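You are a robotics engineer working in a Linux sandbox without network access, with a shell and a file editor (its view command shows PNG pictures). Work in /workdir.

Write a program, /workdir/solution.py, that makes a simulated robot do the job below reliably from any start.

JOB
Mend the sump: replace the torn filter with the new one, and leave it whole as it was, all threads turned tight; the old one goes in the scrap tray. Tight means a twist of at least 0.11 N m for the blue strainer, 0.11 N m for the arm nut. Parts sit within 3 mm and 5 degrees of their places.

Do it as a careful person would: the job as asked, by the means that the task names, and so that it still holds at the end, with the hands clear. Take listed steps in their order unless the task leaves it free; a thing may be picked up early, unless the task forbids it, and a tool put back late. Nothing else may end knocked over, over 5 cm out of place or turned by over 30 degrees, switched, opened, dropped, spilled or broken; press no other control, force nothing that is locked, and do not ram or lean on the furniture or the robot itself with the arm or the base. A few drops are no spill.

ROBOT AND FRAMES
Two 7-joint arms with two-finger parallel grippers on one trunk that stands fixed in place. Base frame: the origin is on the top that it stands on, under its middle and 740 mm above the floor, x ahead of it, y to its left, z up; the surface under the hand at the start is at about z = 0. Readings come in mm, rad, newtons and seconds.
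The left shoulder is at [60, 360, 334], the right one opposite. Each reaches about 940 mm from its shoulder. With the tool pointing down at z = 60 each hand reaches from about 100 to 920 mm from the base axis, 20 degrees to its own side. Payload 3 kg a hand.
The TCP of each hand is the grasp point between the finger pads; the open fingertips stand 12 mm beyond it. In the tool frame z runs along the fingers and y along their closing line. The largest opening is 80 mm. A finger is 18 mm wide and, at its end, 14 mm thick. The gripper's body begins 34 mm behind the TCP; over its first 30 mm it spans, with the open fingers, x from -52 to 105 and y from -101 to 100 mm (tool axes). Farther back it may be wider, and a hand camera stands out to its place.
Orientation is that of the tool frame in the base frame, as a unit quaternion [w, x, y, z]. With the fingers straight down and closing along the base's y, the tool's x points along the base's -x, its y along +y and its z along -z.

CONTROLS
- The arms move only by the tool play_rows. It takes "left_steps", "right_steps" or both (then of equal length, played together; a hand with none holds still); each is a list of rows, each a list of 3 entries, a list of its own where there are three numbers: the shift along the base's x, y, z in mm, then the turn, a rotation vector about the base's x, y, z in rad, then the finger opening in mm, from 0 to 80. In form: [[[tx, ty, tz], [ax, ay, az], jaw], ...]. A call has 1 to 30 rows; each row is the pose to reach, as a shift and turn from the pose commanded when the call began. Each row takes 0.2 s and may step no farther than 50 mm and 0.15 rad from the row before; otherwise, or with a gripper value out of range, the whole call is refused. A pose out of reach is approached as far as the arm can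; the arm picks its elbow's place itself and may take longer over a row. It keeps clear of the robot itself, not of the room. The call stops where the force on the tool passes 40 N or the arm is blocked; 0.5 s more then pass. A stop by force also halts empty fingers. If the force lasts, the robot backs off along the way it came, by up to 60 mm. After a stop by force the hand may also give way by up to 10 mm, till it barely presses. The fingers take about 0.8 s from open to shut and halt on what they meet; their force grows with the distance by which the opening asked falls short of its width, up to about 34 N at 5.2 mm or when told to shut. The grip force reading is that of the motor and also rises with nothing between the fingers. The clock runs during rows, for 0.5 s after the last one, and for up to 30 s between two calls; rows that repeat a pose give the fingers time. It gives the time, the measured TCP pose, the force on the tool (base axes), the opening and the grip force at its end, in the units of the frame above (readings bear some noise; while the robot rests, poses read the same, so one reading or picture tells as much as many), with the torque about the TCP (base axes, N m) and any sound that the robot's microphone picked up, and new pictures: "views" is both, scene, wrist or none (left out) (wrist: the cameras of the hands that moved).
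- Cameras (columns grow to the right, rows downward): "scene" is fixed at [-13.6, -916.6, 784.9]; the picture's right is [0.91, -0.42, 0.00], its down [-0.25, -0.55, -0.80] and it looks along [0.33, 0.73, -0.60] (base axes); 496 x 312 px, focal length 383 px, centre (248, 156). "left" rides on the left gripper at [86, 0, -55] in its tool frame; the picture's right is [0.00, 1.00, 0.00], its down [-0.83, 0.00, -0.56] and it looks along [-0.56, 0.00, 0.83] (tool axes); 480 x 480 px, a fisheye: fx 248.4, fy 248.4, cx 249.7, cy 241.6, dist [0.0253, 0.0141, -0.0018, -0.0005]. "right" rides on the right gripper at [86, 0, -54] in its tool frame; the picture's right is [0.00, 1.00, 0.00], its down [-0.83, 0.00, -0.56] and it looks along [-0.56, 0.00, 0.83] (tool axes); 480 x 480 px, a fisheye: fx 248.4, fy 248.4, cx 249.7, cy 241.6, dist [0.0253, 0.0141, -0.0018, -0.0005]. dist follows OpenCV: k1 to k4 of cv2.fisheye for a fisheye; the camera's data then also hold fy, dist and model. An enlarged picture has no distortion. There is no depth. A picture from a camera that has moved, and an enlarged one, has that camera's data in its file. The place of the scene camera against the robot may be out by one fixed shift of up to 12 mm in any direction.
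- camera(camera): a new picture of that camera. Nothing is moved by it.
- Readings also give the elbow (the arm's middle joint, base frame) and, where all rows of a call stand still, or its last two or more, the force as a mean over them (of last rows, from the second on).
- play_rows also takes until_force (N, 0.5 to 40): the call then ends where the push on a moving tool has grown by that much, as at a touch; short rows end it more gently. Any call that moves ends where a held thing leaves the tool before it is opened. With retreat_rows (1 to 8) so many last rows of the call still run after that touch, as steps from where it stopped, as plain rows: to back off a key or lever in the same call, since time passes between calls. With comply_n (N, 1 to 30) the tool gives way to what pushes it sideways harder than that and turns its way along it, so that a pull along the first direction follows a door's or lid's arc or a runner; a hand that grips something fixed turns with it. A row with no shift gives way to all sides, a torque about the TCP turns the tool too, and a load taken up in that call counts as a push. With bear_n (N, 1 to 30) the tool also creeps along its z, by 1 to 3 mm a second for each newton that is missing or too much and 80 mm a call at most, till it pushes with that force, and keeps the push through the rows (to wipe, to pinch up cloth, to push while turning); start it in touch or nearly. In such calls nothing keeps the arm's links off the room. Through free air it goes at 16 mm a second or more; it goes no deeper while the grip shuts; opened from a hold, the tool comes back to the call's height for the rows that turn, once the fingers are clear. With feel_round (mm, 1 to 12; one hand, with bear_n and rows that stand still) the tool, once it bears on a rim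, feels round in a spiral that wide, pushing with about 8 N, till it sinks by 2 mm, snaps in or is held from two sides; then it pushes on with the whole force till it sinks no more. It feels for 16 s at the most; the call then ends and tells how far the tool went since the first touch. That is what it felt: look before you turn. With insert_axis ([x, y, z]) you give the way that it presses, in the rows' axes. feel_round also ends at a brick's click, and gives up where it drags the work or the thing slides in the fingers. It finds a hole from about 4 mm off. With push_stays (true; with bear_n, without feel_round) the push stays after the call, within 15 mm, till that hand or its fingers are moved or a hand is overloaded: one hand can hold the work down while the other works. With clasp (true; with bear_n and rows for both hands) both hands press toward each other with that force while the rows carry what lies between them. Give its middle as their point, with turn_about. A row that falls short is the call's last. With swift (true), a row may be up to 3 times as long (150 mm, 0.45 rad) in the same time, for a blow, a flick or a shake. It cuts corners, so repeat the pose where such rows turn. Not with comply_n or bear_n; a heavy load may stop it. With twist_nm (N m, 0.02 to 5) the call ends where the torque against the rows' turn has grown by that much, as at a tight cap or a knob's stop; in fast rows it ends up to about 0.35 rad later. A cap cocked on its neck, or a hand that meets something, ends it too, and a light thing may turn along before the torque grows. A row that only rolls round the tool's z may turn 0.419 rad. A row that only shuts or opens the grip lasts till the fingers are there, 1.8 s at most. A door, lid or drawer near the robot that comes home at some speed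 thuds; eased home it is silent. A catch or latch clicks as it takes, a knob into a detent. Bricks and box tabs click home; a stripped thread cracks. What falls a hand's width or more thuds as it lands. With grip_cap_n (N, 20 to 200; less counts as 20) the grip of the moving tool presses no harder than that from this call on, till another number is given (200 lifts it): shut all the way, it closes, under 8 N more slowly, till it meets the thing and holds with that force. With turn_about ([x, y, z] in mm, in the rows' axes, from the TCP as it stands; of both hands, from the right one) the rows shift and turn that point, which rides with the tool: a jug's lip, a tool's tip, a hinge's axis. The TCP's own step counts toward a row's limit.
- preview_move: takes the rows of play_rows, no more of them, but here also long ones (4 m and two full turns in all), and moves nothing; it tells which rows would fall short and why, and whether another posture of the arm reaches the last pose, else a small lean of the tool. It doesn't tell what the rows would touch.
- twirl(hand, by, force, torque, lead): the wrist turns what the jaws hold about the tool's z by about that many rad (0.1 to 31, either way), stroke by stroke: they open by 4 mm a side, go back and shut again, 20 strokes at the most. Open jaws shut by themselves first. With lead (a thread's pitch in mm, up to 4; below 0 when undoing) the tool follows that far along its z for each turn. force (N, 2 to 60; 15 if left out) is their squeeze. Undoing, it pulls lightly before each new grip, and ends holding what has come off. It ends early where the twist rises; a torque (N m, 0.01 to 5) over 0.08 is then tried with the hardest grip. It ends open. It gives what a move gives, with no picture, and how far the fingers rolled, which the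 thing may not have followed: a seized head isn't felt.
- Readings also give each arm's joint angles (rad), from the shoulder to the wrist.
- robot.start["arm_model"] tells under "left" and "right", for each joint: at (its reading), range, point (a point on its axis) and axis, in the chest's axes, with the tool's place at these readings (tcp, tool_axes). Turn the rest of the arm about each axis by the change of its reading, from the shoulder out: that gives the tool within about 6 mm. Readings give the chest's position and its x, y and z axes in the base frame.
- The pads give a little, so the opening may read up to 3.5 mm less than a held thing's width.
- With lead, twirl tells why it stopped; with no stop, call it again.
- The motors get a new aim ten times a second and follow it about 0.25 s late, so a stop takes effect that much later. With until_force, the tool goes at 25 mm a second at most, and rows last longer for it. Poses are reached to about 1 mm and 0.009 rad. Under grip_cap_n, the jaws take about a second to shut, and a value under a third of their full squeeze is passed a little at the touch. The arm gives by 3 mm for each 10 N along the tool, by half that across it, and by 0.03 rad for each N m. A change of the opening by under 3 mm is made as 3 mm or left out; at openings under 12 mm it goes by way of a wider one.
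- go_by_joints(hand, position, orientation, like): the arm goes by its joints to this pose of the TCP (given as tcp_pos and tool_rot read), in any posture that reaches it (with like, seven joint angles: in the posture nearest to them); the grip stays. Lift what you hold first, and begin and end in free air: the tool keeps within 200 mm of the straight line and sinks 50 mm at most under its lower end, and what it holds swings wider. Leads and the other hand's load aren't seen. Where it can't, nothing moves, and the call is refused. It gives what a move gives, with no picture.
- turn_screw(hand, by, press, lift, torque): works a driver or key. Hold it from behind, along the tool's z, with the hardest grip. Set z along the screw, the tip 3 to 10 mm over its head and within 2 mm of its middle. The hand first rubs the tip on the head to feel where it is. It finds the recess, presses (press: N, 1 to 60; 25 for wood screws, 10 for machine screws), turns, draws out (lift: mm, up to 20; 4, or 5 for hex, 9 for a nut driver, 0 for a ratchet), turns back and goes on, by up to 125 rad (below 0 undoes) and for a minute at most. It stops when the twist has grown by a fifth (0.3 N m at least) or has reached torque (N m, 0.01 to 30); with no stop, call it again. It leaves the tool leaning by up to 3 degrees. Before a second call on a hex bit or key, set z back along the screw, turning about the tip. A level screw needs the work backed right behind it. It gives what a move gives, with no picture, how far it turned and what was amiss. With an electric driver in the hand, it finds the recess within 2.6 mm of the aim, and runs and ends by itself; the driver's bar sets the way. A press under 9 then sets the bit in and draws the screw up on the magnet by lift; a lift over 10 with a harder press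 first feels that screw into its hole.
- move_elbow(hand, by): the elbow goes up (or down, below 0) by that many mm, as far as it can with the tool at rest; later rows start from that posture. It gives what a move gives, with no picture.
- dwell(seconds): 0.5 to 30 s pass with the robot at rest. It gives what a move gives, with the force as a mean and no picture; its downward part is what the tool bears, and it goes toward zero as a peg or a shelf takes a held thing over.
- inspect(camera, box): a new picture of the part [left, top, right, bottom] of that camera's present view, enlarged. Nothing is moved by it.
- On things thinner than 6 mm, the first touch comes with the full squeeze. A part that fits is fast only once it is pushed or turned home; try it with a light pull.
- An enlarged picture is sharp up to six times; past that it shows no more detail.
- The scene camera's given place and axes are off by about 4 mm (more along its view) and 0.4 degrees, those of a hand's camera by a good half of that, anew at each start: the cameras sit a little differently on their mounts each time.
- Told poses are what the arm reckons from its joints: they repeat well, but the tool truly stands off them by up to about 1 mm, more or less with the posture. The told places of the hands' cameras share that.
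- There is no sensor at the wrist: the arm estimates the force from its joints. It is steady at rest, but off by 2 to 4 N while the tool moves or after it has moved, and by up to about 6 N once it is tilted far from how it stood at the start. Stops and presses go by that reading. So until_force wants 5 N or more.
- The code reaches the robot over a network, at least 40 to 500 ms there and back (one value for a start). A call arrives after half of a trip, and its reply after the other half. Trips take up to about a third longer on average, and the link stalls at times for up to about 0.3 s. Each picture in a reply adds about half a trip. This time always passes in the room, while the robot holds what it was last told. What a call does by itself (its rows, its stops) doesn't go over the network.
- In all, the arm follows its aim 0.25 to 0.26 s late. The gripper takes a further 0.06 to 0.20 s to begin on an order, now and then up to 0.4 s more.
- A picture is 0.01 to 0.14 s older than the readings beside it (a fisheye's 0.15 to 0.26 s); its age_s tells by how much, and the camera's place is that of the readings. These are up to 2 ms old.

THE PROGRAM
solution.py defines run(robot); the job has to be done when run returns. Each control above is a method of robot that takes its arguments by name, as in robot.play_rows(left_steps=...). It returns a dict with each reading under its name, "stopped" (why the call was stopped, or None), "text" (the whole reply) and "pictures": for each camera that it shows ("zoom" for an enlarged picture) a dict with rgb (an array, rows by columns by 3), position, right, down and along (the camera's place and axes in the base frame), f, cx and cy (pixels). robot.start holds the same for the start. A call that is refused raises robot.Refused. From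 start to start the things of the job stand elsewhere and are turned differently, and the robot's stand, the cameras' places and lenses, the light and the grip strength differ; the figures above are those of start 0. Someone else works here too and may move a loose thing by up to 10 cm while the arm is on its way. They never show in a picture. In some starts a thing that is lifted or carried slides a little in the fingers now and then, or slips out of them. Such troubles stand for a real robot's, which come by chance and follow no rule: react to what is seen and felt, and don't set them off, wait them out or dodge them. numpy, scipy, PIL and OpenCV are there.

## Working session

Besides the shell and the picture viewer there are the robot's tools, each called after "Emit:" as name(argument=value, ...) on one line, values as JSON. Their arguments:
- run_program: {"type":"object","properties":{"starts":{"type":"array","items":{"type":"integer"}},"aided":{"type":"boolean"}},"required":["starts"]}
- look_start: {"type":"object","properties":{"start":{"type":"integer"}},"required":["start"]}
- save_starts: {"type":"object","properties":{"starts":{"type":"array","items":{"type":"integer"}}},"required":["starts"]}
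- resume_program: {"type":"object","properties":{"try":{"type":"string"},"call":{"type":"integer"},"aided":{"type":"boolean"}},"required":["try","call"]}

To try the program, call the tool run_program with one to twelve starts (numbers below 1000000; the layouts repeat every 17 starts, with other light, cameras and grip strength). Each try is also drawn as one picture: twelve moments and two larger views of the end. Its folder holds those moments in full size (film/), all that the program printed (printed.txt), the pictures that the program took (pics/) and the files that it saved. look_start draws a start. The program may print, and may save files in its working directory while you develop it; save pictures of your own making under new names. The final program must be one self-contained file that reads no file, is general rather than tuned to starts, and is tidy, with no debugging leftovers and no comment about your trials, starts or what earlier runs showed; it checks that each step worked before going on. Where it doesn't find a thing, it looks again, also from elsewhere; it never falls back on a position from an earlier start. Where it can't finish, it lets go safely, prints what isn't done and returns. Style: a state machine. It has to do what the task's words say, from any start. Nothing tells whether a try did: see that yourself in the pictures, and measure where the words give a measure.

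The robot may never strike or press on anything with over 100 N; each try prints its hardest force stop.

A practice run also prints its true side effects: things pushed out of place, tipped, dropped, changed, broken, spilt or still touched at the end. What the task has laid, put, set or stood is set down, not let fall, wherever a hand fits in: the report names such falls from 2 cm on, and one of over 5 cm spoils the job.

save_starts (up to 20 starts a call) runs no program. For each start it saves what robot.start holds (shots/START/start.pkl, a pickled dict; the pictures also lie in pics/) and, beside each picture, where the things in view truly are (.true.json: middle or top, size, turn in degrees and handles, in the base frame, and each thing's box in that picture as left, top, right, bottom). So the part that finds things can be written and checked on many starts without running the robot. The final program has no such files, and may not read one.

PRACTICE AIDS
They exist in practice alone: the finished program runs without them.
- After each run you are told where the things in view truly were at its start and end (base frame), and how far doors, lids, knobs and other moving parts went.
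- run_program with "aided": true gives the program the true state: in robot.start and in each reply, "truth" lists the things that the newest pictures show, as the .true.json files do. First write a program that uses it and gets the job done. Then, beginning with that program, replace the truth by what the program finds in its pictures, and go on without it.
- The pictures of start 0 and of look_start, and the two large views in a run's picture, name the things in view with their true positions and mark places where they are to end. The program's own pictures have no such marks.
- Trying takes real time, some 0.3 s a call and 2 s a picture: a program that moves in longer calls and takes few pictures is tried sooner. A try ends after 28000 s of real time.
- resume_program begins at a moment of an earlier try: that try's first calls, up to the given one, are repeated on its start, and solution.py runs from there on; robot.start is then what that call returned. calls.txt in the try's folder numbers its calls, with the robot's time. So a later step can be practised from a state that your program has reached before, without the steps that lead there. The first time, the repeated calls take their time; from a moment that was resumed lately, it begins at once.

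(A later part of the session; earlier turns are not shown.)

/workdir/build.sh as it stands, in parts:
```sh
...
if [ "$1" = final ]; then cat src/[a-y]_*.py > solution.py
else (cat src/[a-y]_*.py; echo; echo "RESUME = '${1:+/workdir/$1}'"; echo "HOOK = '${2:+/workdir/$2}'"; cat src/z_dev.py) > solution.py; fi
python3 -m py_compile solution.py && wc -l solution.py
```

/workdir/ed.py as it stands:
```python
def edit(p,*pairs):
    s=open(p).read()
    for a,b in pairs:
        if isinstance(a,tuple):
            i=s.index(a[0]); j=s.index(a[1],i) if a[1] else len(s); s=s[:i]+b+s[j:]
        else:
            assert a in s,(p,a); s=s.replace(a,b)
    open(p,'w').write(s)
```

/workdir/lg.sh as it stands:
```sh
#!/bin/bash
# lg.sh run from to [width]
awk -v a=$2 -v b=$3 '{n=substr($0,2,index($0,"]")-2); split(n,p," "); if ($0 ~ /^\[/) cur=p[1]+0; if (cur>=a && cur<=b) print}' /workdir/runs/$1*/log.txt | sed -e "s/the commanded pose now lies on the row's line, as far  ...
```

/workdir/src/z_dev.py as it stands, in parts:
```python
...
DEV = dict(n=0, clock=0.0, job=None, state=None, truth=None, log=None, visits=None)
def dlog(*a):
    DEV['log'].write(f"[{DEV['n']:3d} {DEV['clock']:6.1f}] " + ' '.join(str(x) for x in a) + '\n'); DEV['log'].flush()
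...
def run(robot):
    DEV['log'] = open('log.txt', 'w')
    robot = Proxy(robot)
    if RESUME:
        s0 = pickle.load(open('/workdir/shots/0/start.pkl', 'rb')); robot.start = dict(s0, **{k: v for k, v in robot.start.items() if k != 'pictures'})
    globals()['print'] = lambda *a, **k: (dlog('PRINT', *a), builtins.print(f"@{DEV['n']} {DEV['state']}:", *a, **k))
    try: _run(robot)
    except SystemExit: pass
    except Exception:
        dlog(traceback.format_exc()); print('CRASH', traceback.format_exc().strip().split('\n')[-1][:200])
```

```bash
cd /workdir && python3 - <<'EOF'
from ed import edit
edit('src/z_dev.py',("""    globals()['print'] = lambda *a, **k: (dlog('PRINT', *a), builtins.print(f"@{DEV['n']} {DEV['state']}:", *a, **k))
""","""    said = Counter()
    def say(*a):
        dlog('PRINT', *a); said[a] += 1
        if said[a] <= 2: builtins.print(f"@{DEV['n']} {DEV['state']}:", ' '.join(a)[:110])
    globals()['print'] = say
"""))
EOF
cat > drops.sh <<'EOF'
#!/bin/bash
for d in /workdir/runs/$1_*; do awk -v r=${d##*start} '/INJECTED DROP/{sub(/.*DROP /,""); printf "%s DROP %s", r, $0; name=$1" "; want=1; next} want&&/TRUE/&&/(locate|is_in_seat)/{s=$0; n=substr($0,1,4); sub(/.*TRUE/,"",s); print " => " n s; want=0} END{if(want)print ""}' $d/log.txt; done
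EOF
chmod +x drops.sh; ./drops.sh 029; ./lg.sh 029_start46 130 136 200 | sed 's/ J \[[^]]*\]//';  ./lg.sh 029_start50 351 355 200 | sed 's/ J \[[^]]*\]//'; grep -h -B1 "passed its limit" runs/029_*/log.txt | sed 's/ J \[[^]]*\]//' | cut -c1-200
```

```text
46 DROP arm nut (470.5 -229.9 -0.2 y-100.0 l0.1) => [147 [369.0, 191.0, 11.0] y20.0 t0 [0.0, 21.0]
46 DROP spray arm (488.8 -390.1 21.0 y-45.0 l0.1) => [167 [493.0, -394.0, 11.0] y-146.0 t0 [0.0, 22.0]
46 DROP blue strainer (389.2 -268.5 41.0 y-107.2 l0.3) => [204 [395.0, -238.0, 23.0] y144.0 t67 [-19.0, 65.0]
47 DROP blue strainer (210.0 -9.0 5.9 y-112.7 l0.1) => [196 [410.0, 351.0, 25.0] y178.0 t0 [0.0, 50.0]
47 DROP torn filter (368.9 -160.3 193.3 y-90.2 l0.3) => [235 [368.0, -159.0, 61.0] y-80.0 t128 [21.0, 102.0]
50 DROP arm nut (309.1 170.4 -0.9 y110.0 l0.1) => [150 [170.0, 110.0, 11.0] y-106.0 t0 [0.0, 21.0]
50 DROP filter (430.3 -249.2 73.5 y-103.6 l0.2) => [316 [468.0, -231.0, 24.0] y99.0 t90 [-5.0, 53.0]
50 DROP filter (489.7 -210.2 0.2 y64.1 l0.1) => [366 [611.0, -289.0, 29.0] y126.0 t180 [0.0, 57.0]
51 DROP spray arm (230.4 170.3 61.3 y89.9 l0.0) => [160 [229.0, 174.0, 11.0] y3.0 t0 [0.0, 22.0]
51 DROP arm nut (320.1 -94.6 162.4 y-179.7 l0.4) => [446 [320.0, -95.0, 158.0] y8.0 t0 [147.0, 168.0]
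52 DROP torn filter (468.7 -356.7 73.3 y45.5 l0.1) => [268 [470.0, -356.0, 33.0] y-139.0 t0 [4.0, 61.0]
52 DROP blue strainer (369.6 -59.2 81.1 y-45.0 l0.2) => [368 [370.0, -60.0, 75.0] y180.0 t0 [50.0, 100.0]
53 DROP steel screen (377.4 -118.5 163.1 y-3.0 l0.3) => [216 [369.0, -101.0, 81.0] y-90.0 t0 [70.0, 91.0]
53 DROP torn filter (263.6 -429.9 73.2 y-18.9 l0.1) => [280 [238.0, -437.0, 28.0] y92.0 t90 [-5.0, 62.0]
53 DROP filter (309.8 110.4 -0.2 y-134.8 l0.1) => [312 [191.0, -211.0, 29.0] y-20.0 t0 [0.0, 57.0]
54 DROP torn filter (389.0 70.2 189.5 y37.6 l0.2) => [254 [455.0, 19.0, 24.0] y-137.0 t90 [-10.0, 58.0]
55 DROP blue strainer (318.6 -9.3 77.5 y-45.0 l0.0) => [348 [320.0, -10.0, 75.0] y-180.0 t0 [50.0, 100.0]
55 DROP blue strainer (320.1 -9.2 52.7 y-135.1 l0.2) => [383 [320.0, -10.0, 74.0] y180.0 t0 [49.0, 99.0]
56 DROP blue strainer (389.7 269.8 73.0 y-30.4 l0.3) => [204 [425.0, 397.0, 23.0] y-51.0 t67 [-18.0, 64.0]
56 DROP torn filter (298.4 -422.7 73.0 y30.3 l0.2) => [283 [294.0, -420.0, 33.0] y-83.0 t0 [4.0, 61.0]
56 DROP steel screen (319.2 -51.4 152.9 y0.1 l0.2) => [337 [320.0, -50.0, 81.0] y-90.0 t0 [70.0, 91.0]
58 DROP torn filter (481.9 -492.5 15.3 y27.8 l0.2) => [263 [508.0, -463.0, 39.0] y177.0 t61 [-4.0, 81.0]
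58 DROP filter (371.3 29.5 21.0 y96.3 l0.2) => [284 [363.0, 80.0, 24.0] y-171.0 t90 [-4.0, 52.0]
59 DROP spray arm (570.5 -270.0 117.7 y-14.7 l0.1) => [158 [573.0, -273.0, 11.0] y-108.0 t0 [0.0, 22.0]
59 DROP steel screen (318.7 -49.9 116.9 y0.2 l0.1) => [318 [320.0, -50.0, 81.0] y-90.0 t0 [70.0, 91.0]
[131 218.2] play l 19 (470.2 -230.2 87.4 y-100.0 l0.1) F [1.03,0.28,-0.66] Tz 0.1 o 29.9 
[132 218.2] photo check_grip<set_down<put_aside arm nut believed (470.2 -230.2 72.9 y-100.0 l0.1) TRUE [470.0,-229.0,84.0] y-81.0 t0 [73.0,95.0]
[132 218.2] seen_in_hand [(469.9 -229.5 73.4 y-100.0 l0.1),0.86]
[133 222.8] feel l 21 {uf: 7.0} (470.8 -230.6 13.8 y-100.0 l0.1) F [-0.5,-0.3,0.0] Tz 0.05 o 29.8 ["row 18: FORCE; "]
[133 222.8] INJECTED DROP arm nut (470.5 -229.9 -0.2 y-100.0 l0.1)
[134 223.8] play l 2 (469.7 -230.1 13.7 y-100.0 l0.1) F [-0.7,-0.61,-0.65] Tz 0.05 o 29.8 
[134 223.8] PRINT Trouble: the arm nut didn't come to stand.
[134 223.8] STATE RECOVER 
[135 226.5] play l 10 {uf: 20} (469.8 -230.4 38.8 y-100.0 l0.1) F [0.8,0.2,-0.7] Tz 0.0 o 29.8 
[135 226.5] spot [arm nut:None,(0.5 0.0 0.8 y-0.0 l3.0),[<left None inf>],[ 470.8 -230.6 38.8],[[ 510. -110. 0.]]] -> (370.5 190.0 0.8 y-0.0 l3.0) 0.3s
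[351 595.9] play r 11 (489.5 -209.7 124.8 y64.2 l0.3) F [2.17,-0.82,0.36] Tz 0.09 o 46.0 
[352 595.9] photo check_grip<set_down<fetch filter believed (489.3 -209.6 72.8 y64.2 l0.3) TRUE [490.0,-209.0,101.0] y167.0 t180 [73.0,130.0]
[352 595.9] seen_in_hand [(489.2 -209.8 73.1 y64.2 l0.3),0.73]
[353 600.2] feel r 18 {uf: 7.0} (489.7 -209.9 51.9 y64.1 l0.1) F [2.4,-0.5,-1.7] Tz 0.0 o 72.9 ["row 17: FORCE; "]
[353 600.2] INJECTED DROP filter (489.7 -210.2 0.2 y64.1 l0.1)
[354 602.1] play r 2 (489.7 -209.8 51.8 y64.1 l0.3) F [2.31,-0.51,-1.7] Tz 0.03 o 46.4 
[354 602.1] PRINT Trouble: the filter didn't come to stand.
[354 602.1] STATE RECOVER 
[355 604.7] play r 10 {uf: 20} (489.7 -209.7 77.1 y64.1 l0.3) F [2.9,0.0,-1.9] Tz -0.15 o 46.4 
[355 604.7] spot [filter:None,(0.0 -0.0 0.0 y-0.0 l0.0),[<right None inf>],[ 489.7 -209.9 76.9],[[ 490. -210. 0.]]] -> (610.0 -290.0 0.0 y-0.0 l0.0) 0.1s
[440  855.2] INJECTED DROP arm nut (320.1 -94.6 162.4 y-179.7 l0.4)
[441  856.7]     play r 2  (319.6 -97.5 180.4 y-179.7 l0.3) F [1.66, -3.07, 2.49] Tz -0.03 o 0.0 ['stopped in row 1 (right hand): the force on the tool passed its limit at 49 N (the readings are from 
--
[373  620.5]   spot [blue strainer:None, (0.0 0.0 0.0 y-0.0 l0.0), [<left None inf>], [319.5 -10.5  97.9], [[ 510. -150.    0.]]] -> (350.0 -270.0 0.0 y-0.0 l0.0) 0.1s
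[375  621.7]     play l 20  (319.7 -9.6 105.3 y-135.0 l0.4) F [-3.7, 4.4, 14.1] Tz -0.01 o 32.0 ['stopped in row 2 (left hand): the force on the tool passed its limit at 50 N (the readings are from af
[375  621.7] PRINT Trouble: the left arm stopped on its way: stopped in row 2 (left hand): the force on the tool passed its limit at 50 N (the readings are from after the stop); the commanded pose is 
--
[376  623.4]   spot [blue strainer:None, (0.0 0.0 0.0 y-0.0 l0.0), [<left None inf>], [319.7  -9.6 105.3], [[ 510. -150.    0.]]] -> (350.0 -270.0 0.0 y-0.0 l0.0) 0.1s
[378  624.7]     play l 20  (319.9 -10.0 111.4 y-135.2 l0.4) F [-1.6, 0.8, -1.0] Tz -0.04 o 8.6 ['stopped in row 3 (left hand): the force on the tool passed its limit at 54 N (the readings are from af
--
[228  444.9]   seen_in_hand [(529.4 -430.3 69.0 y0.2 l0.6), 0.86]
[229  449.8]     play r 23 {'until_force': 7.0} (529.5 -433.0 21.3 y90.2 l0.1) F [-0.1, -0.3, -0.4] Tz -0.1 o 49.6 ['stopped in row 16 (right hand): the force on the tool passed its limit at 40 N (the
```

```bash
cd /workdir && wc -l src/* && cat src/a_geom* src/b_parts*
```

```text
  217 src/a_geom.py
  196 src/b_parts.py
  291 src/c_vision.py
  246 src/d_arm.py
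  172 src/e_bench.py
  208 src/f_scout.py
  266 src/g_fitter.py
  159 src/h_job.py
  111 src/z_dev.py
 1866 total
"""Mend the dishwasher sump: swap the torn filter for the new one and close the sump up again.

Lengths are in mm and poses are 4 x 4 matrices in the base frame. Things are found with the hand
cameras, by fitting models of the parts to the pictures.
"""
import math
from collections import Counter
from dataclasses import dataclass, replace
from enum import Enum
from functools import lru_cache

import cv2
import numpy as np
from scipy import ndimage
from scipy.spatial.transform import Rotation

# ---------------------------------------------------------------------------------------------
# Poses
# ---------------------------------------------------------------------------------------------

TOOL_DOWN = np.diag([-1.0, 1.0, -1.0, 1.0])


def pose(shift=(0, 0, 0), turn=(0, 0, 0)):
    """The pose with this shift and this rotation vector."""
    matrix = np.eye(4)
    matrix[:3, :3] = Rotation.from_rotvec(turn).as_matrix()
    matrix[:3, 3] = shift
    return matrix


def flat(x, y, z=0.0, yaw=0.0):
    """An upright pose; yaw is in degrees."""
    return pose((x, y, z), (0, 0, math.radians(yaw)))


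def tool_pose(point, yaw, tilt=0.0):
    """The tool pointing down, leaning by tilt about its closing line (camera low if above 0)."""
    return flat(*point, yaw) @ pose(turn=(0, -math.radians(tilt), 0)) @ TOOL_DOWN


def inverse(matrix):
    return np.linalg.inv(matrix)


def apply(matrix, points):
    return np.asarray(points, float) @ matrix[:3, :3].T + matrix[:3, 3]


def lifted(matrix, height):
    return pose((0, 0, height)) @ matrix


def about(point, motion):
    """The motion, carried out about this point instead of the origin."""
    return pose(point) @ motion @ pose(np.negative(point))


def turn_of(matrix):
    return Rotation.from_matrix(matrix[:3, :3]).as_rotvec()


def angle_between(first, second):
    return math.degrees(np.linalg.norm(turn_of(first @ inverse(second))))


def yaw_of(matrix):
    """The heading in degrees, read from the y axis, which a lean of the tool leaves level."""
    return math.degrees(math.atan2(-matrix[0, 1], matrix[1, 1]))


def lean_of(matrix):
    """The angle in degrees between the pose's z axis and straight up."""
    return math.degrees(math.acos(np.clip(matrix[2, 2], -1, 1)))


def gap(first, second):
    """The level distance between two poses."""
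    return float(np.linalg.norm(first[:2, 3] - second[:2, 3]))


def wrapped(degrees):
    return (degrees + 180.0) % 360.0 - 180.0


# ---------------------------------------------------------------------------------------------
# Shapes
# ---------------------------------------------------------------------------------------------

class Solid:
    """A convex outline (counter-clockwise) drawn up from z0 to z1."""

    def __init__(self, outline, z0, z1, smooth=False):
        self.outline = np.array(outline, float)
        self.z0, self.z1, self.smooth = z0, z1, smooth
        sides = np.roll(self.outline, -1, 0) - self.outline
        outward = np.c_[sides[:, 1], -sides[:, 0]] / np.linalg.norm(sides, axis=1)[:, None]
        self.normals = np.r_[np.c_[outward, np.zeros(len(outward))], [[0, 0, 1], [0, 0, -1]]]
        self.offsets = np.r_[(outward * self.outline).sum(1), z1, -z0]
        self.corners = np.r_[self.ring(z0), self.ring(z1)]
        ends = np.r_[np.roll(self.ring(z0), -1, 0), np.roll(self.ring(z1), -1, 0)]
        self.skin = self.corners if smooth else np.r_[self.corners, (self.corners + ends) / 2]

    def ring(self, z):
        return np.c_[self.outline, np.full(len(self.outline), z)]

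    def hides(self, points, eye):
        """Which points are hidden from the eye by this solid."""
        outside = points @ self.normals.T - (self.offsets - 0.3)
        rate = (eye - points) @ self.normals.T
        with np.errstate(divide="ignore", invalid="ignore"):
            crossing = -outside / rate
        enter = np.where(rate < 0, crossing, 0).max(1)
        leave = np.where(rate >= 0, crossing, 1).min(1)
        return np.maximum(enter, 0) < np.minimum(leave, 1)

    def uprights(self, eye):
        """The upright edges that show: every corner, or the two sides of a round solid."""
        if not self.smooth:
            return self.outline
        centre = self.outline.mean(0)
        radius = np.linalg.norm(self.outline[0] - centre)
        away = eye[:2] - centre
        if np.linalg.norm(away) < 1.05 * radius:
            return np.zeros((0, 2))
        spread = math.acos(radius / np.linalg.norm(away))
        angles = math.atan2(away[1], away[0]) + np.array([-spread, spread])
        return centre + radius * np.c_[np.cos(angles), np.sin(angles)]


def circle(radius, x=0.0, y=0.0):
    angles = np.arange(36) * math.tau / 36
    return np.c_[x + radius * np.cos(angles), y + radius * np.sin(angles)]


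def rectangle(x0, x1, y0, y1):
    return np.array([[x0, y0], [x1, y0], [x1, y1], [x0, y1]], float)


def rounded_rectangle(half_x, half_y, radius):
    angles = np.radians([quarter + part for quarter in (0, 90, 180, 270) for part in (1, 45, 89)])
    outward = np.c_[np.cos(angles), np.sin(angles)]
    return np.sign(outward) * [half_x - radius, half_y - radius] + radius * outward


def cylinder(radius, z0, z1, x=0.0, y=0.0):
    return Solid(circle(radius, x, y), z0, z1, smooth=True)


def block(x0, x1, y0, y1, z0, z1):
    return Solid(rectangle(x0, x1, y0, y1), z0, z1)


def along_line(starts, ends, spacing=3.0):
    """Points and directions spread over straight pieces."""
    points, directions = [np.zeros((0, 3))], [np.zeros((0, 3))]
    for start, end in zip(starts, ends):
        length = np.linalg.norm(end - start)
        count = max(1, int(length / spacing))
        points.append(start + ((np.arange(count) + 0.5) / count)[:, None] * (end - start))
        directions.append(np.tile((end - start) / length, (count, 1)))
    return np.concatenate(points), np.concatenate(directions)


class Shape:
    """Solids that hide what is behind them, and the loops of edges that show in a picture."""

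    def __init__(self, solids, loops):
        self.solids, self.loops = solids, loops
        rings = [np.c_[outline, np.full(len(outline), z)] for outline, z in loops]
        self.points, self.directions = along_line(
            np.concatenate(rings), np.concatenate([np.roll(ring, -1, 0) for ring in rings]))
        self.corners = np.concatenate([solid.corners for solid in solids])

    def edges(self, eye):
        """Points and directions of the edges, with the upright ones as the eye sees them."""
        feet, heads = [], []
        for solid in self.solids:
            for x, y in solid.uprights(eye):
                if solid.z1 - solid.z0 > 6:
                    feet.append(np.array([x, y, solid.z0 + 1]))
                    heads.append(np.array([x, y, solid.z1 - 2]))
        points, directions = along_line(feet, heads, 2.0)
        return np.r_[self.points, points], np.r_[self.directions, directions]

    def hides(self, points, eye):
        return np.any([solid.hides(points, eye) for solid in self.solids], axis=0)

    def bottom(self, where):
        return apply(where, self.corners)[:, 2].min()

    def top(self, where):
        return apply(where, self.corners)[:, 2].max()


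def joined(placed):
    """One shape from (shape, upright pose) pairs."""
    solids, loops = [], []
    for shape, where in placed:
        turn, shift, rise = where[:2, :2].T, where[:2, 3], where[2, 3]
        solids += [Solid(s.outline @ turn + shift, s.z0 + rise, s.z1 + rise, s.smooth)
                   for s in shape.solids]
        loops += [(outline @ turn + shift, z + rise) for outline, z in shape.loops]
    return Shape(solids, loops)


def cloud(solids, spacing=12.0):
    """Points all over the solids' surfaces, for clearance tests."""
    clouds = []
    for solid in solids:
        spans = zip(solid.corners.min(0), solid.corners.max(0))
        axes = [np.linspace(low, high, 2 + int((high - low) / spacing)) for low, high in spans]
        points = np.stack(np.meshgrid(*axes), -1).reshape(-1, 3)
        depth = (solid.offsets - points @ solid.normals.T).min(1)
        clouds += [points[(depth > -0.5) & (depth < spacing / 2)], solid.corners[::3]]
    return np.concatenate(clouds)

# ---------------------------------------------------------------------------------------------
# The things of the job. Each has its origin under its middle; the sump's long axis is its y.
# ---------------------------------------------------------------------------------------------

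SPINDLE_Y, WELL_Y = -45.0, 40.0
TRAY_FLOOR = 4.0


def frame(half_x, half_y, wall, z0, z1):
    """Four walls round a hollow."""
    x, y = half_x - wall, half_y - wall
    return [block(-half_x, -x, -half_y, half_y, z0, z1), block(x, half_x, -half_y, half_y, z0, z1),
            block(-x, x, -half_y, -y, z0, z1), block(-x, x, y, half_y, z0, z1)]


def sump_shape():
    board, box = rectangle(-85.2, 85.2, -130.2, 130.2), rectangle(-66, 66, -100, 100)
    solids = [Solid(board, 0, 11.2), Solid(box, 11.2, 50), *frame(66, 100, 11, 50, 70),
              *frame(66, 100, 3, 70, 76.5), cylinder(12, 50, 112, y=SPINDLE_Y),
              cylinder(7, 112, 135, y=SPINDLE_Y), cylinder(5, 135, 148, y=SPINDLE_Y)]
    return Shape(solids, [(board, 11.2), (box, 11.2), (box, 76.5), (circle(25, y=WELL_Y), 50)])


def nut_shape():
    return Shape([cylinder(15.35, 0, 15.1), cylinder(11.7, 15.1, 20.6)],
                 [(circle(5.5), 0), (circle(15.35), 0), (circle(15.35), 15.1), (circle(11.7), 20.6)])


def spray_arm_shape():
    blade = np.array([[13.6, 15], [19, 60], [8.2, 150], [-8.2, 150], [-19, 60], [-13.6, 15]])
    rings = [(circle(radius), z) for radius in (20.6, 8.5) for z in (0, 21.5)]
    blades = [(side * blade, z) for side in (1, -1) for z in (5, 15.5)]
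    nozzles = [(circle(2.6, y=side * y), 18.5) for side in (1, -1) for y in (50, 79.5, 108, 135)]
    return Shape([cylinder(20.6, 0, 21.5), Solid(blade, 5, 15.5), Solid(-blade, 5, 15.5)],
                 rings + blades + nozzles)


def strainer_shape():
    basket = [cylinder(13.3, 0, 5), cylinder(15.5, 5, 10), cylinder(17.2, 10, 25.8)]
    rings = ((13.1, 0), (17.2, 25.8), (24.9, 25.8), (24.9, 29.4), (16.3, 29.4), (16.3, 49.3))
    return Shape(basket + [cylinder(24.9, 25.8, 29.4), cylinder(16.3, 29.4, 49.3)],
                 [(circle(radius), z) for radius, z in rings])


def screen_shape():
    plate, fin = rectangle(-61, 61, -95.3, 95.3), rectangle(-24.6, 24.6, -12.8, -2.2)
    return Shape([Solid(plate, 0, 2), Solid(fin, 2, 20)],
                 [(plate, 2), (fin, 2), (fin, 20), (circle(18.1, y=WELL_Y), 2),
                  (circle(15.5, y=SPINDLE_Y), 2)])


def filter_shape():
    rings = ((24.1, 0), (19.8, 0), (24.1, 8), (24.1, 48.3), (24.1, 56.3), (19.8, 56.3))
    return Shape([cylinder(24.1, 0, 8), cylinder(23.6, 8, 48.3), cylinder(24.1, 48.3, 56.3)],
                 [(circle(radius), z) for radius, z in rings])


def tray_shape():
    return Shape([block(-60, 60, -50, 50, 0, TRAY_FLOOR), *frame(63, 53, 4, TRAY_FLOOR, 23)],
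                 [(rounded_rectangle(65, 54.8, 10.8), 23.4)])


def finger_solids(opening):
    """The two fingers in the tool's frame, tips first."""
    solids = []
    for side in (1, -1):
        for half_width, near, far, z0, z1 in ((10, -0.5, 15, -4, 13), (10.5, -0.5, 20, -12, -4),
                                              (11.5, 5, 26, -20, -12), (12, 10, 29, -34, -20)):
            ys = sorted((side * (opening / 2 + near), side * (opening / 2 + far)))
            solids.append(block(-half_width, half_width, *ys, z0, z1))
    return solids


@dataclass
class Grip:
    """A way of holding a thing."""
    pose: np.ndarray              # the thing's, in the tool
    width: float                  # between the fingers
    for_sump: bool = False        # whether the thing can go in and out of its seat so

    @property
    def opening(self):
        """Of the fingers on their way down round the thing."""
        return min(self.width + 20, 80)


def grips(point, width, yaws=(0,), tilts=(0,), for_sump=False):
    return [Grip(inverse(tool_pose(point, yaw, tilt)), width, for_sump) for tilt in tilts for yaw in yaws]


@dataclass(eq=False)
class Thing:
    name: str
    shape: Shape
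    colour: str = "plain"
    round: bool = False
    reversible: bool = False      # its two ends are alike
    leans: tuple = ()             # about its y axis, at which it may also lie after a fall
    grips: list = ()              # for when it is upright; the usual one first
    waists: tuple = ()            # (z, width) where it is held when it isn't: from its top, its foot
    seat: np.ndarray = None       # its pose in the sump
    entry: float = 0.0            # how high above its seat it first meets a close fit
    seat_yaws: tuple = ()         # between which the hand fits round it there; none if all do
    pitch: float = 0.0            # of its thread
    thread: float = 0.0           # how far it sinks from the thread's start to its seat
    pose: np.ndarray = None       # where it is; None while it is carried or lost
    last: np.ndarray = None       # where it was before it was picked up or got lost
    fell: bool = False            # so that it may be any way up
    seated: bool = False          # in its seat, or on its thread
    undone: float = 0.0           # how far up its thread it then is
    fitted: bool = False          # in the place where it is to end, tight and checked

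    def __post_init__(self):
        corners = self.shape.corners
        self.middle = np.array([0, 0, corners[:, 2].max() / 2])
        self.radius = np.linalg.norm(corners - self.middle, axis=1).max()
        self.cloud = cloud(self.shape.solids)
        self.rests = [self.resting(pose(turn=(0, math.radians(lean), 0))) for lean in (0, *self.leans)]

    def resting(self, where):
        """Turned as at where, but lying on the table with its middle over the origin."""
        return pose(-np.r_[apply(where, self.middle)[:2], self.shape.bottom(where)]) @ where

    def rest_near(self, where):
        """The way of resting that is most like where; upright if that is None."""
        lean = 0 if where is None else lean_of(where)
        return min(self.rests, key=lambda rest: abs(lean_of(rest) - lean))

    def spins(self, where):
        """Whether a turn about the upright makes no difference to it at this pose."""
        return self.round and abs(where[2, 2]) > 0.97

    def motion(self, before, after):
        """What takes it from one pose to the other; a spin that makes no difference is left out."""
        if self.spins(before) and before[:3, 2] @ after[:3, 2] > 0.99:
            return pose(after[:3, 3] - before[:3, 3])
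        return after @ inverse(before)

    def in_sump(self):
        return lifted(self.seat, self.undone)

    def lose(self, last, fell=False):
        self.pose, self.last, self.fell = None, last, fell or self.fell
        self.seated = self.fitted = False

    def tipped(self, where):
        """By how many degrees it is off standing as it should."""
        return min(lean_of(where), 180 - lean_of(where)) if self.reversible else lean_of(where)

    def is_upright(self):
        return lean_of(self.pose) < (14 if self.round else 40)

    def grips_now(self):
        """The ways of holding it as it lies."""
        if self.is_upright():
            return self.grips
        axis, options = self.pose[:3, 2], []
        heading = math.degrees(math.atan2(axis[1], axis[0]))
        for yaw in (heading, heading + 180) if self.round else ():
            for tilt in (-50, -44, -36, -24, -12, 0, 12, 20, 26):
                tool = tool_pose((0, 0, 0), yaw, tilt)
                z, width = self.waists[int(tool[:3, 2] @ axis > 0)]
                tool[:3, 3] = apply(self.pose, (0, 0, z)) - 6 * tool[:3, 2]
                options.append(Grip(inverse(tool) @ self.pose, width))
        return options


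def make_things():
    """The things of the job by name."""
    aslant = (-20, -35, -50, -65, 20, 35)
    filter_data = dict(round=True, reversible=True, leans=(90,), seat=flat(0, WELL_Y, 12), entry=38,
                       seat_yaws=(-90,), waists=((28.2, 48), (28.2, 48)),
                       grips=grips((0, 0, 52), 48, for_sump=True) + grips((0, 0, 50), 48, tilts=aslant))
    things = [
        Thing("arm nut", nut_shape(), round=True, leans=(90, 180), seated=True,
              seat=flat(0, SPINDLE_Y, 135), entry=13, pitch=2, thread=12, waists=((14, 31), (2, 31)),
              grips=grips((0, 0, 14.5), 31, for_sump=True) + grips((0, 0, 17.5), 31, tilts=aslant)),
        Thing("spray arm", spray_arm_shape(), leans=(90, 180), seated=True,
              seat=flat(0, SPINDLE_Y, 112), entry=23,
              grips=grips((0, 0, 15), 40, (-90, 90), for_sump=True)
              + grips((0, 0, 17.5), 40, (-90, 90), (-25,))
              + [grip for y, width in ((60, 38), (-60, 38), (105, 29), (-105, 29))
                 for grip in grips((0, y, 14.5), width, (-90, 90))]),
        Thing("blue strainer", strainer_shape(), "blue", round=True, leans=(67, 113, 180), seated=True,
              seat=flat(0, WELL_Y, 47), entry=25, seat_yaws=(-135, -45), pitch=4, thread=3.2,
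              waists=((41, 33), (15, 32)),
              grips=grips((0, 0, 45), 33, for_sump=True) + grips((0, 0, 47), 33, tilts=aslant)),
        Thing("steel screen", screen_shape(), seated=True, seat=flat(0, 0, 70), entry=42,
              grips=grips((0, -3, 17.5), 50, (90,), (0, -12), for_sump=True)
              + grips((0, -7.5, 19.5), 50, (-90, 90), (0, -25))
              + grips((0, -7.5, 19.5), 11, (0, 180), (0, -25))),
        Thing("torn filter", filter_shape(), seated=True, **filter_data),
        Thing("filter", filter_shape(), **filter_data),
        Thing("scrap tray", tray_shape(), "red"),
        Thing("sump", sump_shape(), "any")]
    return {thing.name: thing for thing in things}
```

```bash
cd /workdir && cat src/c_vision*
```

```text
# ---------------------------------------------------------------------------------------------
# Seeing
# ---------------------------------------------------------------------------------------------

ON_A_TOP = np.array([50, 50, 1e-3, 1e-5, 1e-5, 1.0])    # how free a pose is: shifts, then turns
SLIDING = np.array([3, 0.7, 5, 0.003, 0.003, 0.02])
PIVOTING = np.array([5, 0.7, 5, 0.01, 0.2, 0.02])
NEARLY_LEVEL = np.array([5, 5, 2, 0.005, 0.005, 0.02])
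ANY_WAY = np.array([10, 10, 10, 0.2, 0.2, 0.2])
MOUNT_PLAY = np.array([2.5, 2.5, 2.5, 0.006, 0.006, 0.006])
FROM_AFAR = (18, 14, 12, 10, 8, 6, 4, 3, 2.5)             # how many pixels off an edge is sought, step by step
FROM_NEAR = (4, 3, 2.5)


def told_pose(picture):
    """The camera's pose as the robot tells it."""
    columns = np.column_stack([picture[key] for key in ("right", "down", "along", "position")])
    return np.r_[columns, [[0, 0, 0, 1]]]


def white_of(picture):
    """The log colour of the gripper's white body, which every picture shows at its foot."""
    return np.median(np.log(picture["rgb"][-30:-4, 190:310].reshape(-1, 3) + 4.0), axis=0)


def colour_masks(rgb, white):
    """Masks of the colours that matter."""
    red, green, blue = np.moveaxis(np.log(cv2.GaussianBlur(rgb, (0, 0), 1.0) + 4) - white, -1, 0)
    warm, yellow = red - green, green - blue
    masks = {"green": (warm < -0.115) & (yellow > -0.03) & (yellow - warm > 0.19),
             "red": (warm > 0.55) & (yellow < 0.35),
             "blue": (warm < -0.1) & (yellow < -0.15)}
    masks["plain"] = ~np.any(list(masks.values()), axis=0)
    masks["any"] = ~masks["green"]
    masks["brown"] = (warm > 0.2) & (yellow > 0.38)
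    return {name: mask.astype(np.float32) for name, mask in masks.items()}


class View:
    """A picture that this arm's camera has just taken."""

    def __init__(self, picture, arm):
        self.picture, self.tool = picture, arm.tool
        self.told = told_pose(picture)
        self.remount(arm.mount)
        rgb = picture["rgb"].astype(np.float32)
        self.log = np.log(cv2.GaussianBlur(rgb, (0, 0), 0.7) + 8)
        self.usable = self.free_of_hand(rgb, arm.opening)
        self.colours = colour_masks(rgb, arm.white)

    def remount(self, mount):
        """Take the camera to sit off its told place by mount."""
        self.camera = self.told @ mount
        self.to_camera = inverse(self.camera)
        self.eye = self.camera[:3, 3]

    def pixels(self, local):
        """Where points that are given in the camera's axes show in the fisheye picture."""
        lens = self.picture
        side = np.hypot(local[..., 0], local[..., 1]) + 1e-9
        angle = np.minimum(np.arctan2(side, local[..., 2]), 1.7)
        scale = angle * np.polyval([*lens["dist"][::-1], 1.0], angle ** 2) / side
        return np.stack([lens["cx"] + lens["f"] * scale * local[..., 0],
                         lens["cy"] + lens["fy"] * scale * local[..., 1]], -1)

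    def project(self, points):
        return self.pixels(apply(self.to_camera, points))

    def read(self, image, pixels):
        """The image's values at these pixels; zero outside of it."""
        grid = pixels.astype(np.float32).reshape(-1, pixels.shape[-2], 2)
        values = cv2.remap(image, grid, None, cv2.INTER_LINEAR)
        return values.reshape(pixels.shape[:-1] + image.shape[2:])

    def paint(self, image, solids, where, value=1):
        for solid in solids:
            hull = cv2.convexHull(self.project(apply(where, solid.skin)).astype(np.float32))
            cv2.fillConvexPoly(image, np.round(hull * 8).astype(np.int32), value, shift=3)
        return image

    def free_of_hand(self, rgb, opening):
        """One where the picture shows the room: inside the lens's circle, and not the gripper."""
        rows, columns = np.indices(rgb.shape[:2])
        inside = np.hypot(columns - self.picture["cx"], rows - self.picture["cy"]) < 276
        usable = inside.astype(np.float32)
        usable[:2] = usable[-2:] = usable[:, :2] = usable[:, -2:] = 0
        self.paint(usable, finger_solids(opening), self.tool, 0.0)
        brow = self.project(apply(self.tool, [(19, y, -32) for y in range(-120, 121, 10)]))
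        below = np.r_[brow, [[2 * rgb.shape[1], 2 * rgb.shape[0]], [-rgb.shape[1], 2 * rgb.shape[0]]]]
        cv2.fillPoly(usable, [np.round(below).astype(np.int32)], 0.0)
        return usable

    def hidden_by(self, others):
        """The usable part of the picture, without what these (shape, pose) pairs cover."""
        covered = np.zeros_like(self.usable)
        for shape, where in others:
            self.paint(covered, shape.solids, where)
        return self.usable * (1 - cv2.dilate(covered, np.ones((5, 5))))


def shown_edges(view, shape, where, others):
    """The shape's edge points that the view shows, and their normals in the picture."""
    eye = apply(inverse(where), view.eye)
    points, directions = shape.edges(eye)
    world = apply(where, points)
    pixels = view.project(world)
    keep = ~shape.hides(points, eye) & (view.read(view.usable, pixels) > 0.99)
    for other, other_where in others:
        back = inverse(other_where)
        keep &= ~other.hides(apply(back, world), apply(back, view.eye))
    tangents = view.project(apply(where, points + directions)) - pixels
    tangents /= np.linalg.norm(tangents, axis=1)[:, None] + 1e-9
    return points[keep], pixels[keep], np.c_[-tangents[:, 1], tangents[:, 0]][keep]


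def nearest_edges(view, pixels, normals, reach):
    """How far along each normal the picture's likeliest edge lies, and how strong it is."""
    steps = np.arange(-reach - 1, reach + 1.01, 0.5)
    line = pixels[:, None] + steps[:, None] * normals[:, None]
    sideways = (normals[:, ::-1] * [1, -1])[:, None]
    profile = sum(view.read(view.log, line + k * sideways) for k in (-1, 0, 1)) / 3
    slope = profile[:, 2:] - profile[:, :-2]
    shade = slope.mean(-1, keepdims=True)
    strength = np.sqrt(shade[..., 0] ** 2 + 3 * ((slope - shade) ** 2).sum(-1))
    before, middle, after = strength[:, :-2], strength[:, 1:-1], strength[:, 2:]
    peaks = (middle >= before) & (middle > after) & (view.read(view.usable, line)[:, 2:-2] > 0.99)
    best = np.argmax(peaks * np.sqrt(middle) * np.exp(-(steps[2:-2] / reach) ** 2), axis=1)
    before, middle, after, peaks = (a[np.arange(len(best)), best]
                                    for a in (before, middle, after, peaks))
    fine = 0.25 * (after - before) / np.maximum(2 * middle - before - after, 1e-6)
    return steps[2:-2][best] + np.clip(fine, -0.25, 0.25), middle * peaks


def fit_edges(views, shape, start, others=(), freedom=ON_A_TOP, axes=None, mount=None,
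              reaches=(8, 6, 4, 3, 2.5, 2.5)):
    """Move the shape till its edges lie on those in the views; with a mount, fit the camera's too.

    Returns the pose, the share of the shown edges that it explains, and the mount.
    """
    spread = freedom if mount is None else np.r_[freedom, MOUNT_PLAY]
    axes = pose(apply(start, shape.corners.mean(0))) if axes is None else axes
    change, share = np.zeros(len(spread)), 0.0

    def place(values):
        if mount is not None:
            for view in views:
                view.remount(mount @ pose(values[6:9], values[9:]))
        return axes @ pose(values[:3], values[3:6]) @ inverse(axes) @ start

    for reach in reaches:
        where = place(change)
        shown = [shown_edges(view, shape, where, others) for view in views]
        if min(len(points) for points, _, _ in shown) < 12:
            return where, 0.0, mount
        found = [nearest_edges(view, pixels, normals, reach)
                 for view, (_, pixels, normals) in zip(views, shown)]
        offsets, strengths = (np.concatenate(values) for values in zip(*found))

        def moved(values):
            there = place(values)
            return np.concatenate([((view.project(apply(there, points)) - pixels) * normals).sum(1)
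                                   for view, (points, pixels, normals) in zip(views, shown)])

        slopes = np.column_stack([moved(change + step) * 100 for step in np.diag(spread / 100)])
        step, misses = np.zeros(len(spread)), offsets
        for width in (reach, reach / 2, reach / 3, reach / 4):
            weights = np.minimum(strengths / 0.06, 1) ** 2 / (1 + (misses / width) ** 2) ** 2
            step = np.linalg.solve(slopes.T @ (weights[:, None] * slopes) + np.eye(len(spread)),
                                   slopes.T @ (weights * offsets) - change / spread)
            misses = offsets - slopes @ step
        change = change + step * spread
        share = float(np.mean((abs(misses) < 1.0) & (strengths > 0.025)))
    where = place(change)
    return where, share, None if mount is None else mount @ pose(change[6:9], change[9:])


def seen_in_hand(view, arm):
    """The held thing's pose as the view shows it, and the share of its edges that show there."""
    thing, believed = arm.held, arm.carried()

    def merit(fit):
        return fit[1] - 0.014 * np.linalg.norm(apply(fit[0], thing.middle) - apply(believed, thing.middle))

    def best_fit(slips, freedom):
        starts = [arm.tool @ pose((0, 0, sunk), (0, turned, 0)) @ arm.grip.pose for sunk, turned in slips]
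        return max((fit_edges([view], thing.shape, start, (), freedom, arm.tool, reaches=reaches)[:2]
                    for start in starts for reaches in (FROM_NEAR, FROM_AFAR[2:])), key=merit)

    slid = best_fit([(sunk, 0) for sunk in (0, 4, 8, -5)], SLIDING)
    pivoted = best_fit([(3, turned) for turned in (0, 0.25, -0.25, 0.55, -0.55)], PIVOTING)
    has_pivoted = pivoted[1] > max(slid[1] + 0.1, 0.62) and angle_between(pivoted[0], believed) > 5
    return pivoted if has_pivoted else slid


def outline_score(view, shape, where, usable, colour):
    """Near one if this colour fills the shape's outline in the picture and stops there."""
    if view.read(usable, view.project(apply(where, shape.corners))).mean() < 0.45:
        return None
    own = view.paint(np.zeros(usable.shape, np.uint8), shape.solids, where)
    left, top, width, height = cv2.boundingRect(own)
    box = np.s_[max(top - 8, 0):top + height + 8, max(left - 8, 0):left + width + 8]
    own, usable, mask = own[box], usable[box], view.colours[colour][box]
    halo = (cv2.dilate(own, np.ones((13, 13))) - cv2.dilate(own, np.ones((3, 3)))) * usable
    inside = own * usable
    if min(inside.sum(), halo.sum()) < 30:
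        return None
    return float((mask * inside).sum() / inside.sum() - (mask * halo).sum() / halo.sum())


def is_gone(view, thing, usable):
    """Whether the view shows bare table where the thing should be."""
    inside = view.paint(np.zeros_like(usable), thing.shape.solids, thing.pose) * usable
    return (view.colours["green"] * inside).sum() > max(60, 0.35 * inside.sum())


def likely_places(view, thing, rest, usable, near, span, count=3, cell=4.0):
    """Poses within span of near where a plan of the picture looks like the thing resting so."""
    half = int((thing.radius + 40) / cell)
    axis = np.arange(-int(span / cell) - half, int(span / cell) + half + 1) * cell
    xs, ys = np.meshgrid(near[0] + axis, near[1] + axis)
    pixels = view.project(np.stack([xs, ys, np.full_like(xs, apply(rest, thing.middle)[2])], -1))
    seen = view.read(usable, pixels)
    plan = view.read(view.colours[thing.colour], pixels) * seen + 0.4 * (1 - seen)
    yaws = [0] if thing.spins(rest) else range(0, 180, 6 if thing.radius > 100 else 15)
    responses = []
    for yaw in yaws:
        own = np.zeros((2 * half + 1, 2 * half + 1), np.float32)
        for solid in thing.shape.solids:
            corners = apply(flat(0, 0, 0, yaw) @ rest, solid.corners)[:, :2] / cell + half
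            cv2.fillConvexPoly(own, cv2.convexHull(np.round(corners).astype(np.int32)), 1.0)
        halo = cv2.dilate(own, np.ones((13, 13))) - cv2.dilate(own, np.ones((5, 5)))
        responses.append(cv2.matchTemplate(plan, own / own.sum() - halo / halo.sum(), cv2.TM_CCORR))
    responses = np.array(responses)
    best = responses.max(0)
    peaks = np.argwhere((best == ndimage.maximum_filter(best, 9)) & (best > 0.25))
    peaks = sorted(peaks, key=lambda peak: -best[tuple(peak)])[:count]
    return [flat(xs[r + half, c + half], ys[r + half, c + half], 0,
                 yaws[int(np.argmax(responses[:, r, c]))]) @ rest for r, c in peaks]


class Search:
    """The search for a thing in some views, among other things that may hide it."""

    def __init__(self, views, thing, others, backdrop=None):
        self.views, self.thing, self.others = views, thing, others
        hiding = [other for other in others if other[0] is not backdrop]
        self.usable = [view.hidden_by(hiding) for view in views]

    def outline(self, where, colour=None):
        """The outline score, as a mean over the views that show the thing at where."""
        scores = [outline_score(view, self.thing.shape, where, usable, colour or self.thing.colour)
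                  for view, usable in zip(self.views, self.usable)]
        return np.mean([score for score in scores if score is not None] or [0.0])

    def turned(self, where, degrees):
        return about(apply(where, self.thing.middle), flat(0, 0, 0, degrees)) @ where

    def slide(self, where, steps=(10, 5, 2.5)):
        """Shift and turn the thing on its top to the best outline score. Returns that and the pose."""
        score = self.outline(where)
        for step in steps:
            for _ in range(12):
                trials = [flat(x, y) @ where for x, y in ((step, 0), (-step, 0), (0, step), (0, -step))]
                if not self.thing.spins(where):
                    trials += [self.turned(where, math.degrees(arc / self.thing.radius)) for arc in (step, -step)]
                scores = [self.outline(trial) for trial in trials]
                if max(scores) <= score + 1e-4:
                    break
                score, where = max(scores), trials[int(np.argmax(scores))]
        return score, where

    def judge(self, start, **options):
        """Fit the thing's edges. Returns how well it then fits, 2 at best, and its pose."""
        where, share, _ = fit_edges(self.views, self.thing.shape, start, self.others, **options)
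        stained = self.outline(where, "brown") > 0.12
        if share < 0.4 or ("filter" in self.thing.name and stained != ("torn" in self.thing.name)):
            return 0.0, where
        return share + self.outline(where), where

    def on_table(self, near, span, rest):
        """(quality, pose) for the places within span of near where the thing may be resting so."""
        guesses = [self.slide(guess) for view, usable in zip(self.views, self.usable)
                   for guess in likely_places(view, self.thing, rest, usable, near, span)]
        found, tried = [], []
        for score, guess in sorted(guesses, key=lambda entry: -entry[0]):
            middle = apply(guess, self.thing.middle)
            if score > 0.45 and all(np.linalg.norm(middle - other) > 20 for other in tried):
                tried.append(middle)
                turns = [0] if self.thing.spins(rest) else range(0, 360, 45 if self.thing.radius < 50 else 180)
                found += [self.judge(self.slide(self.turned(guess, turn), (2.5,))[1]) for turn in turns]
        return found
```

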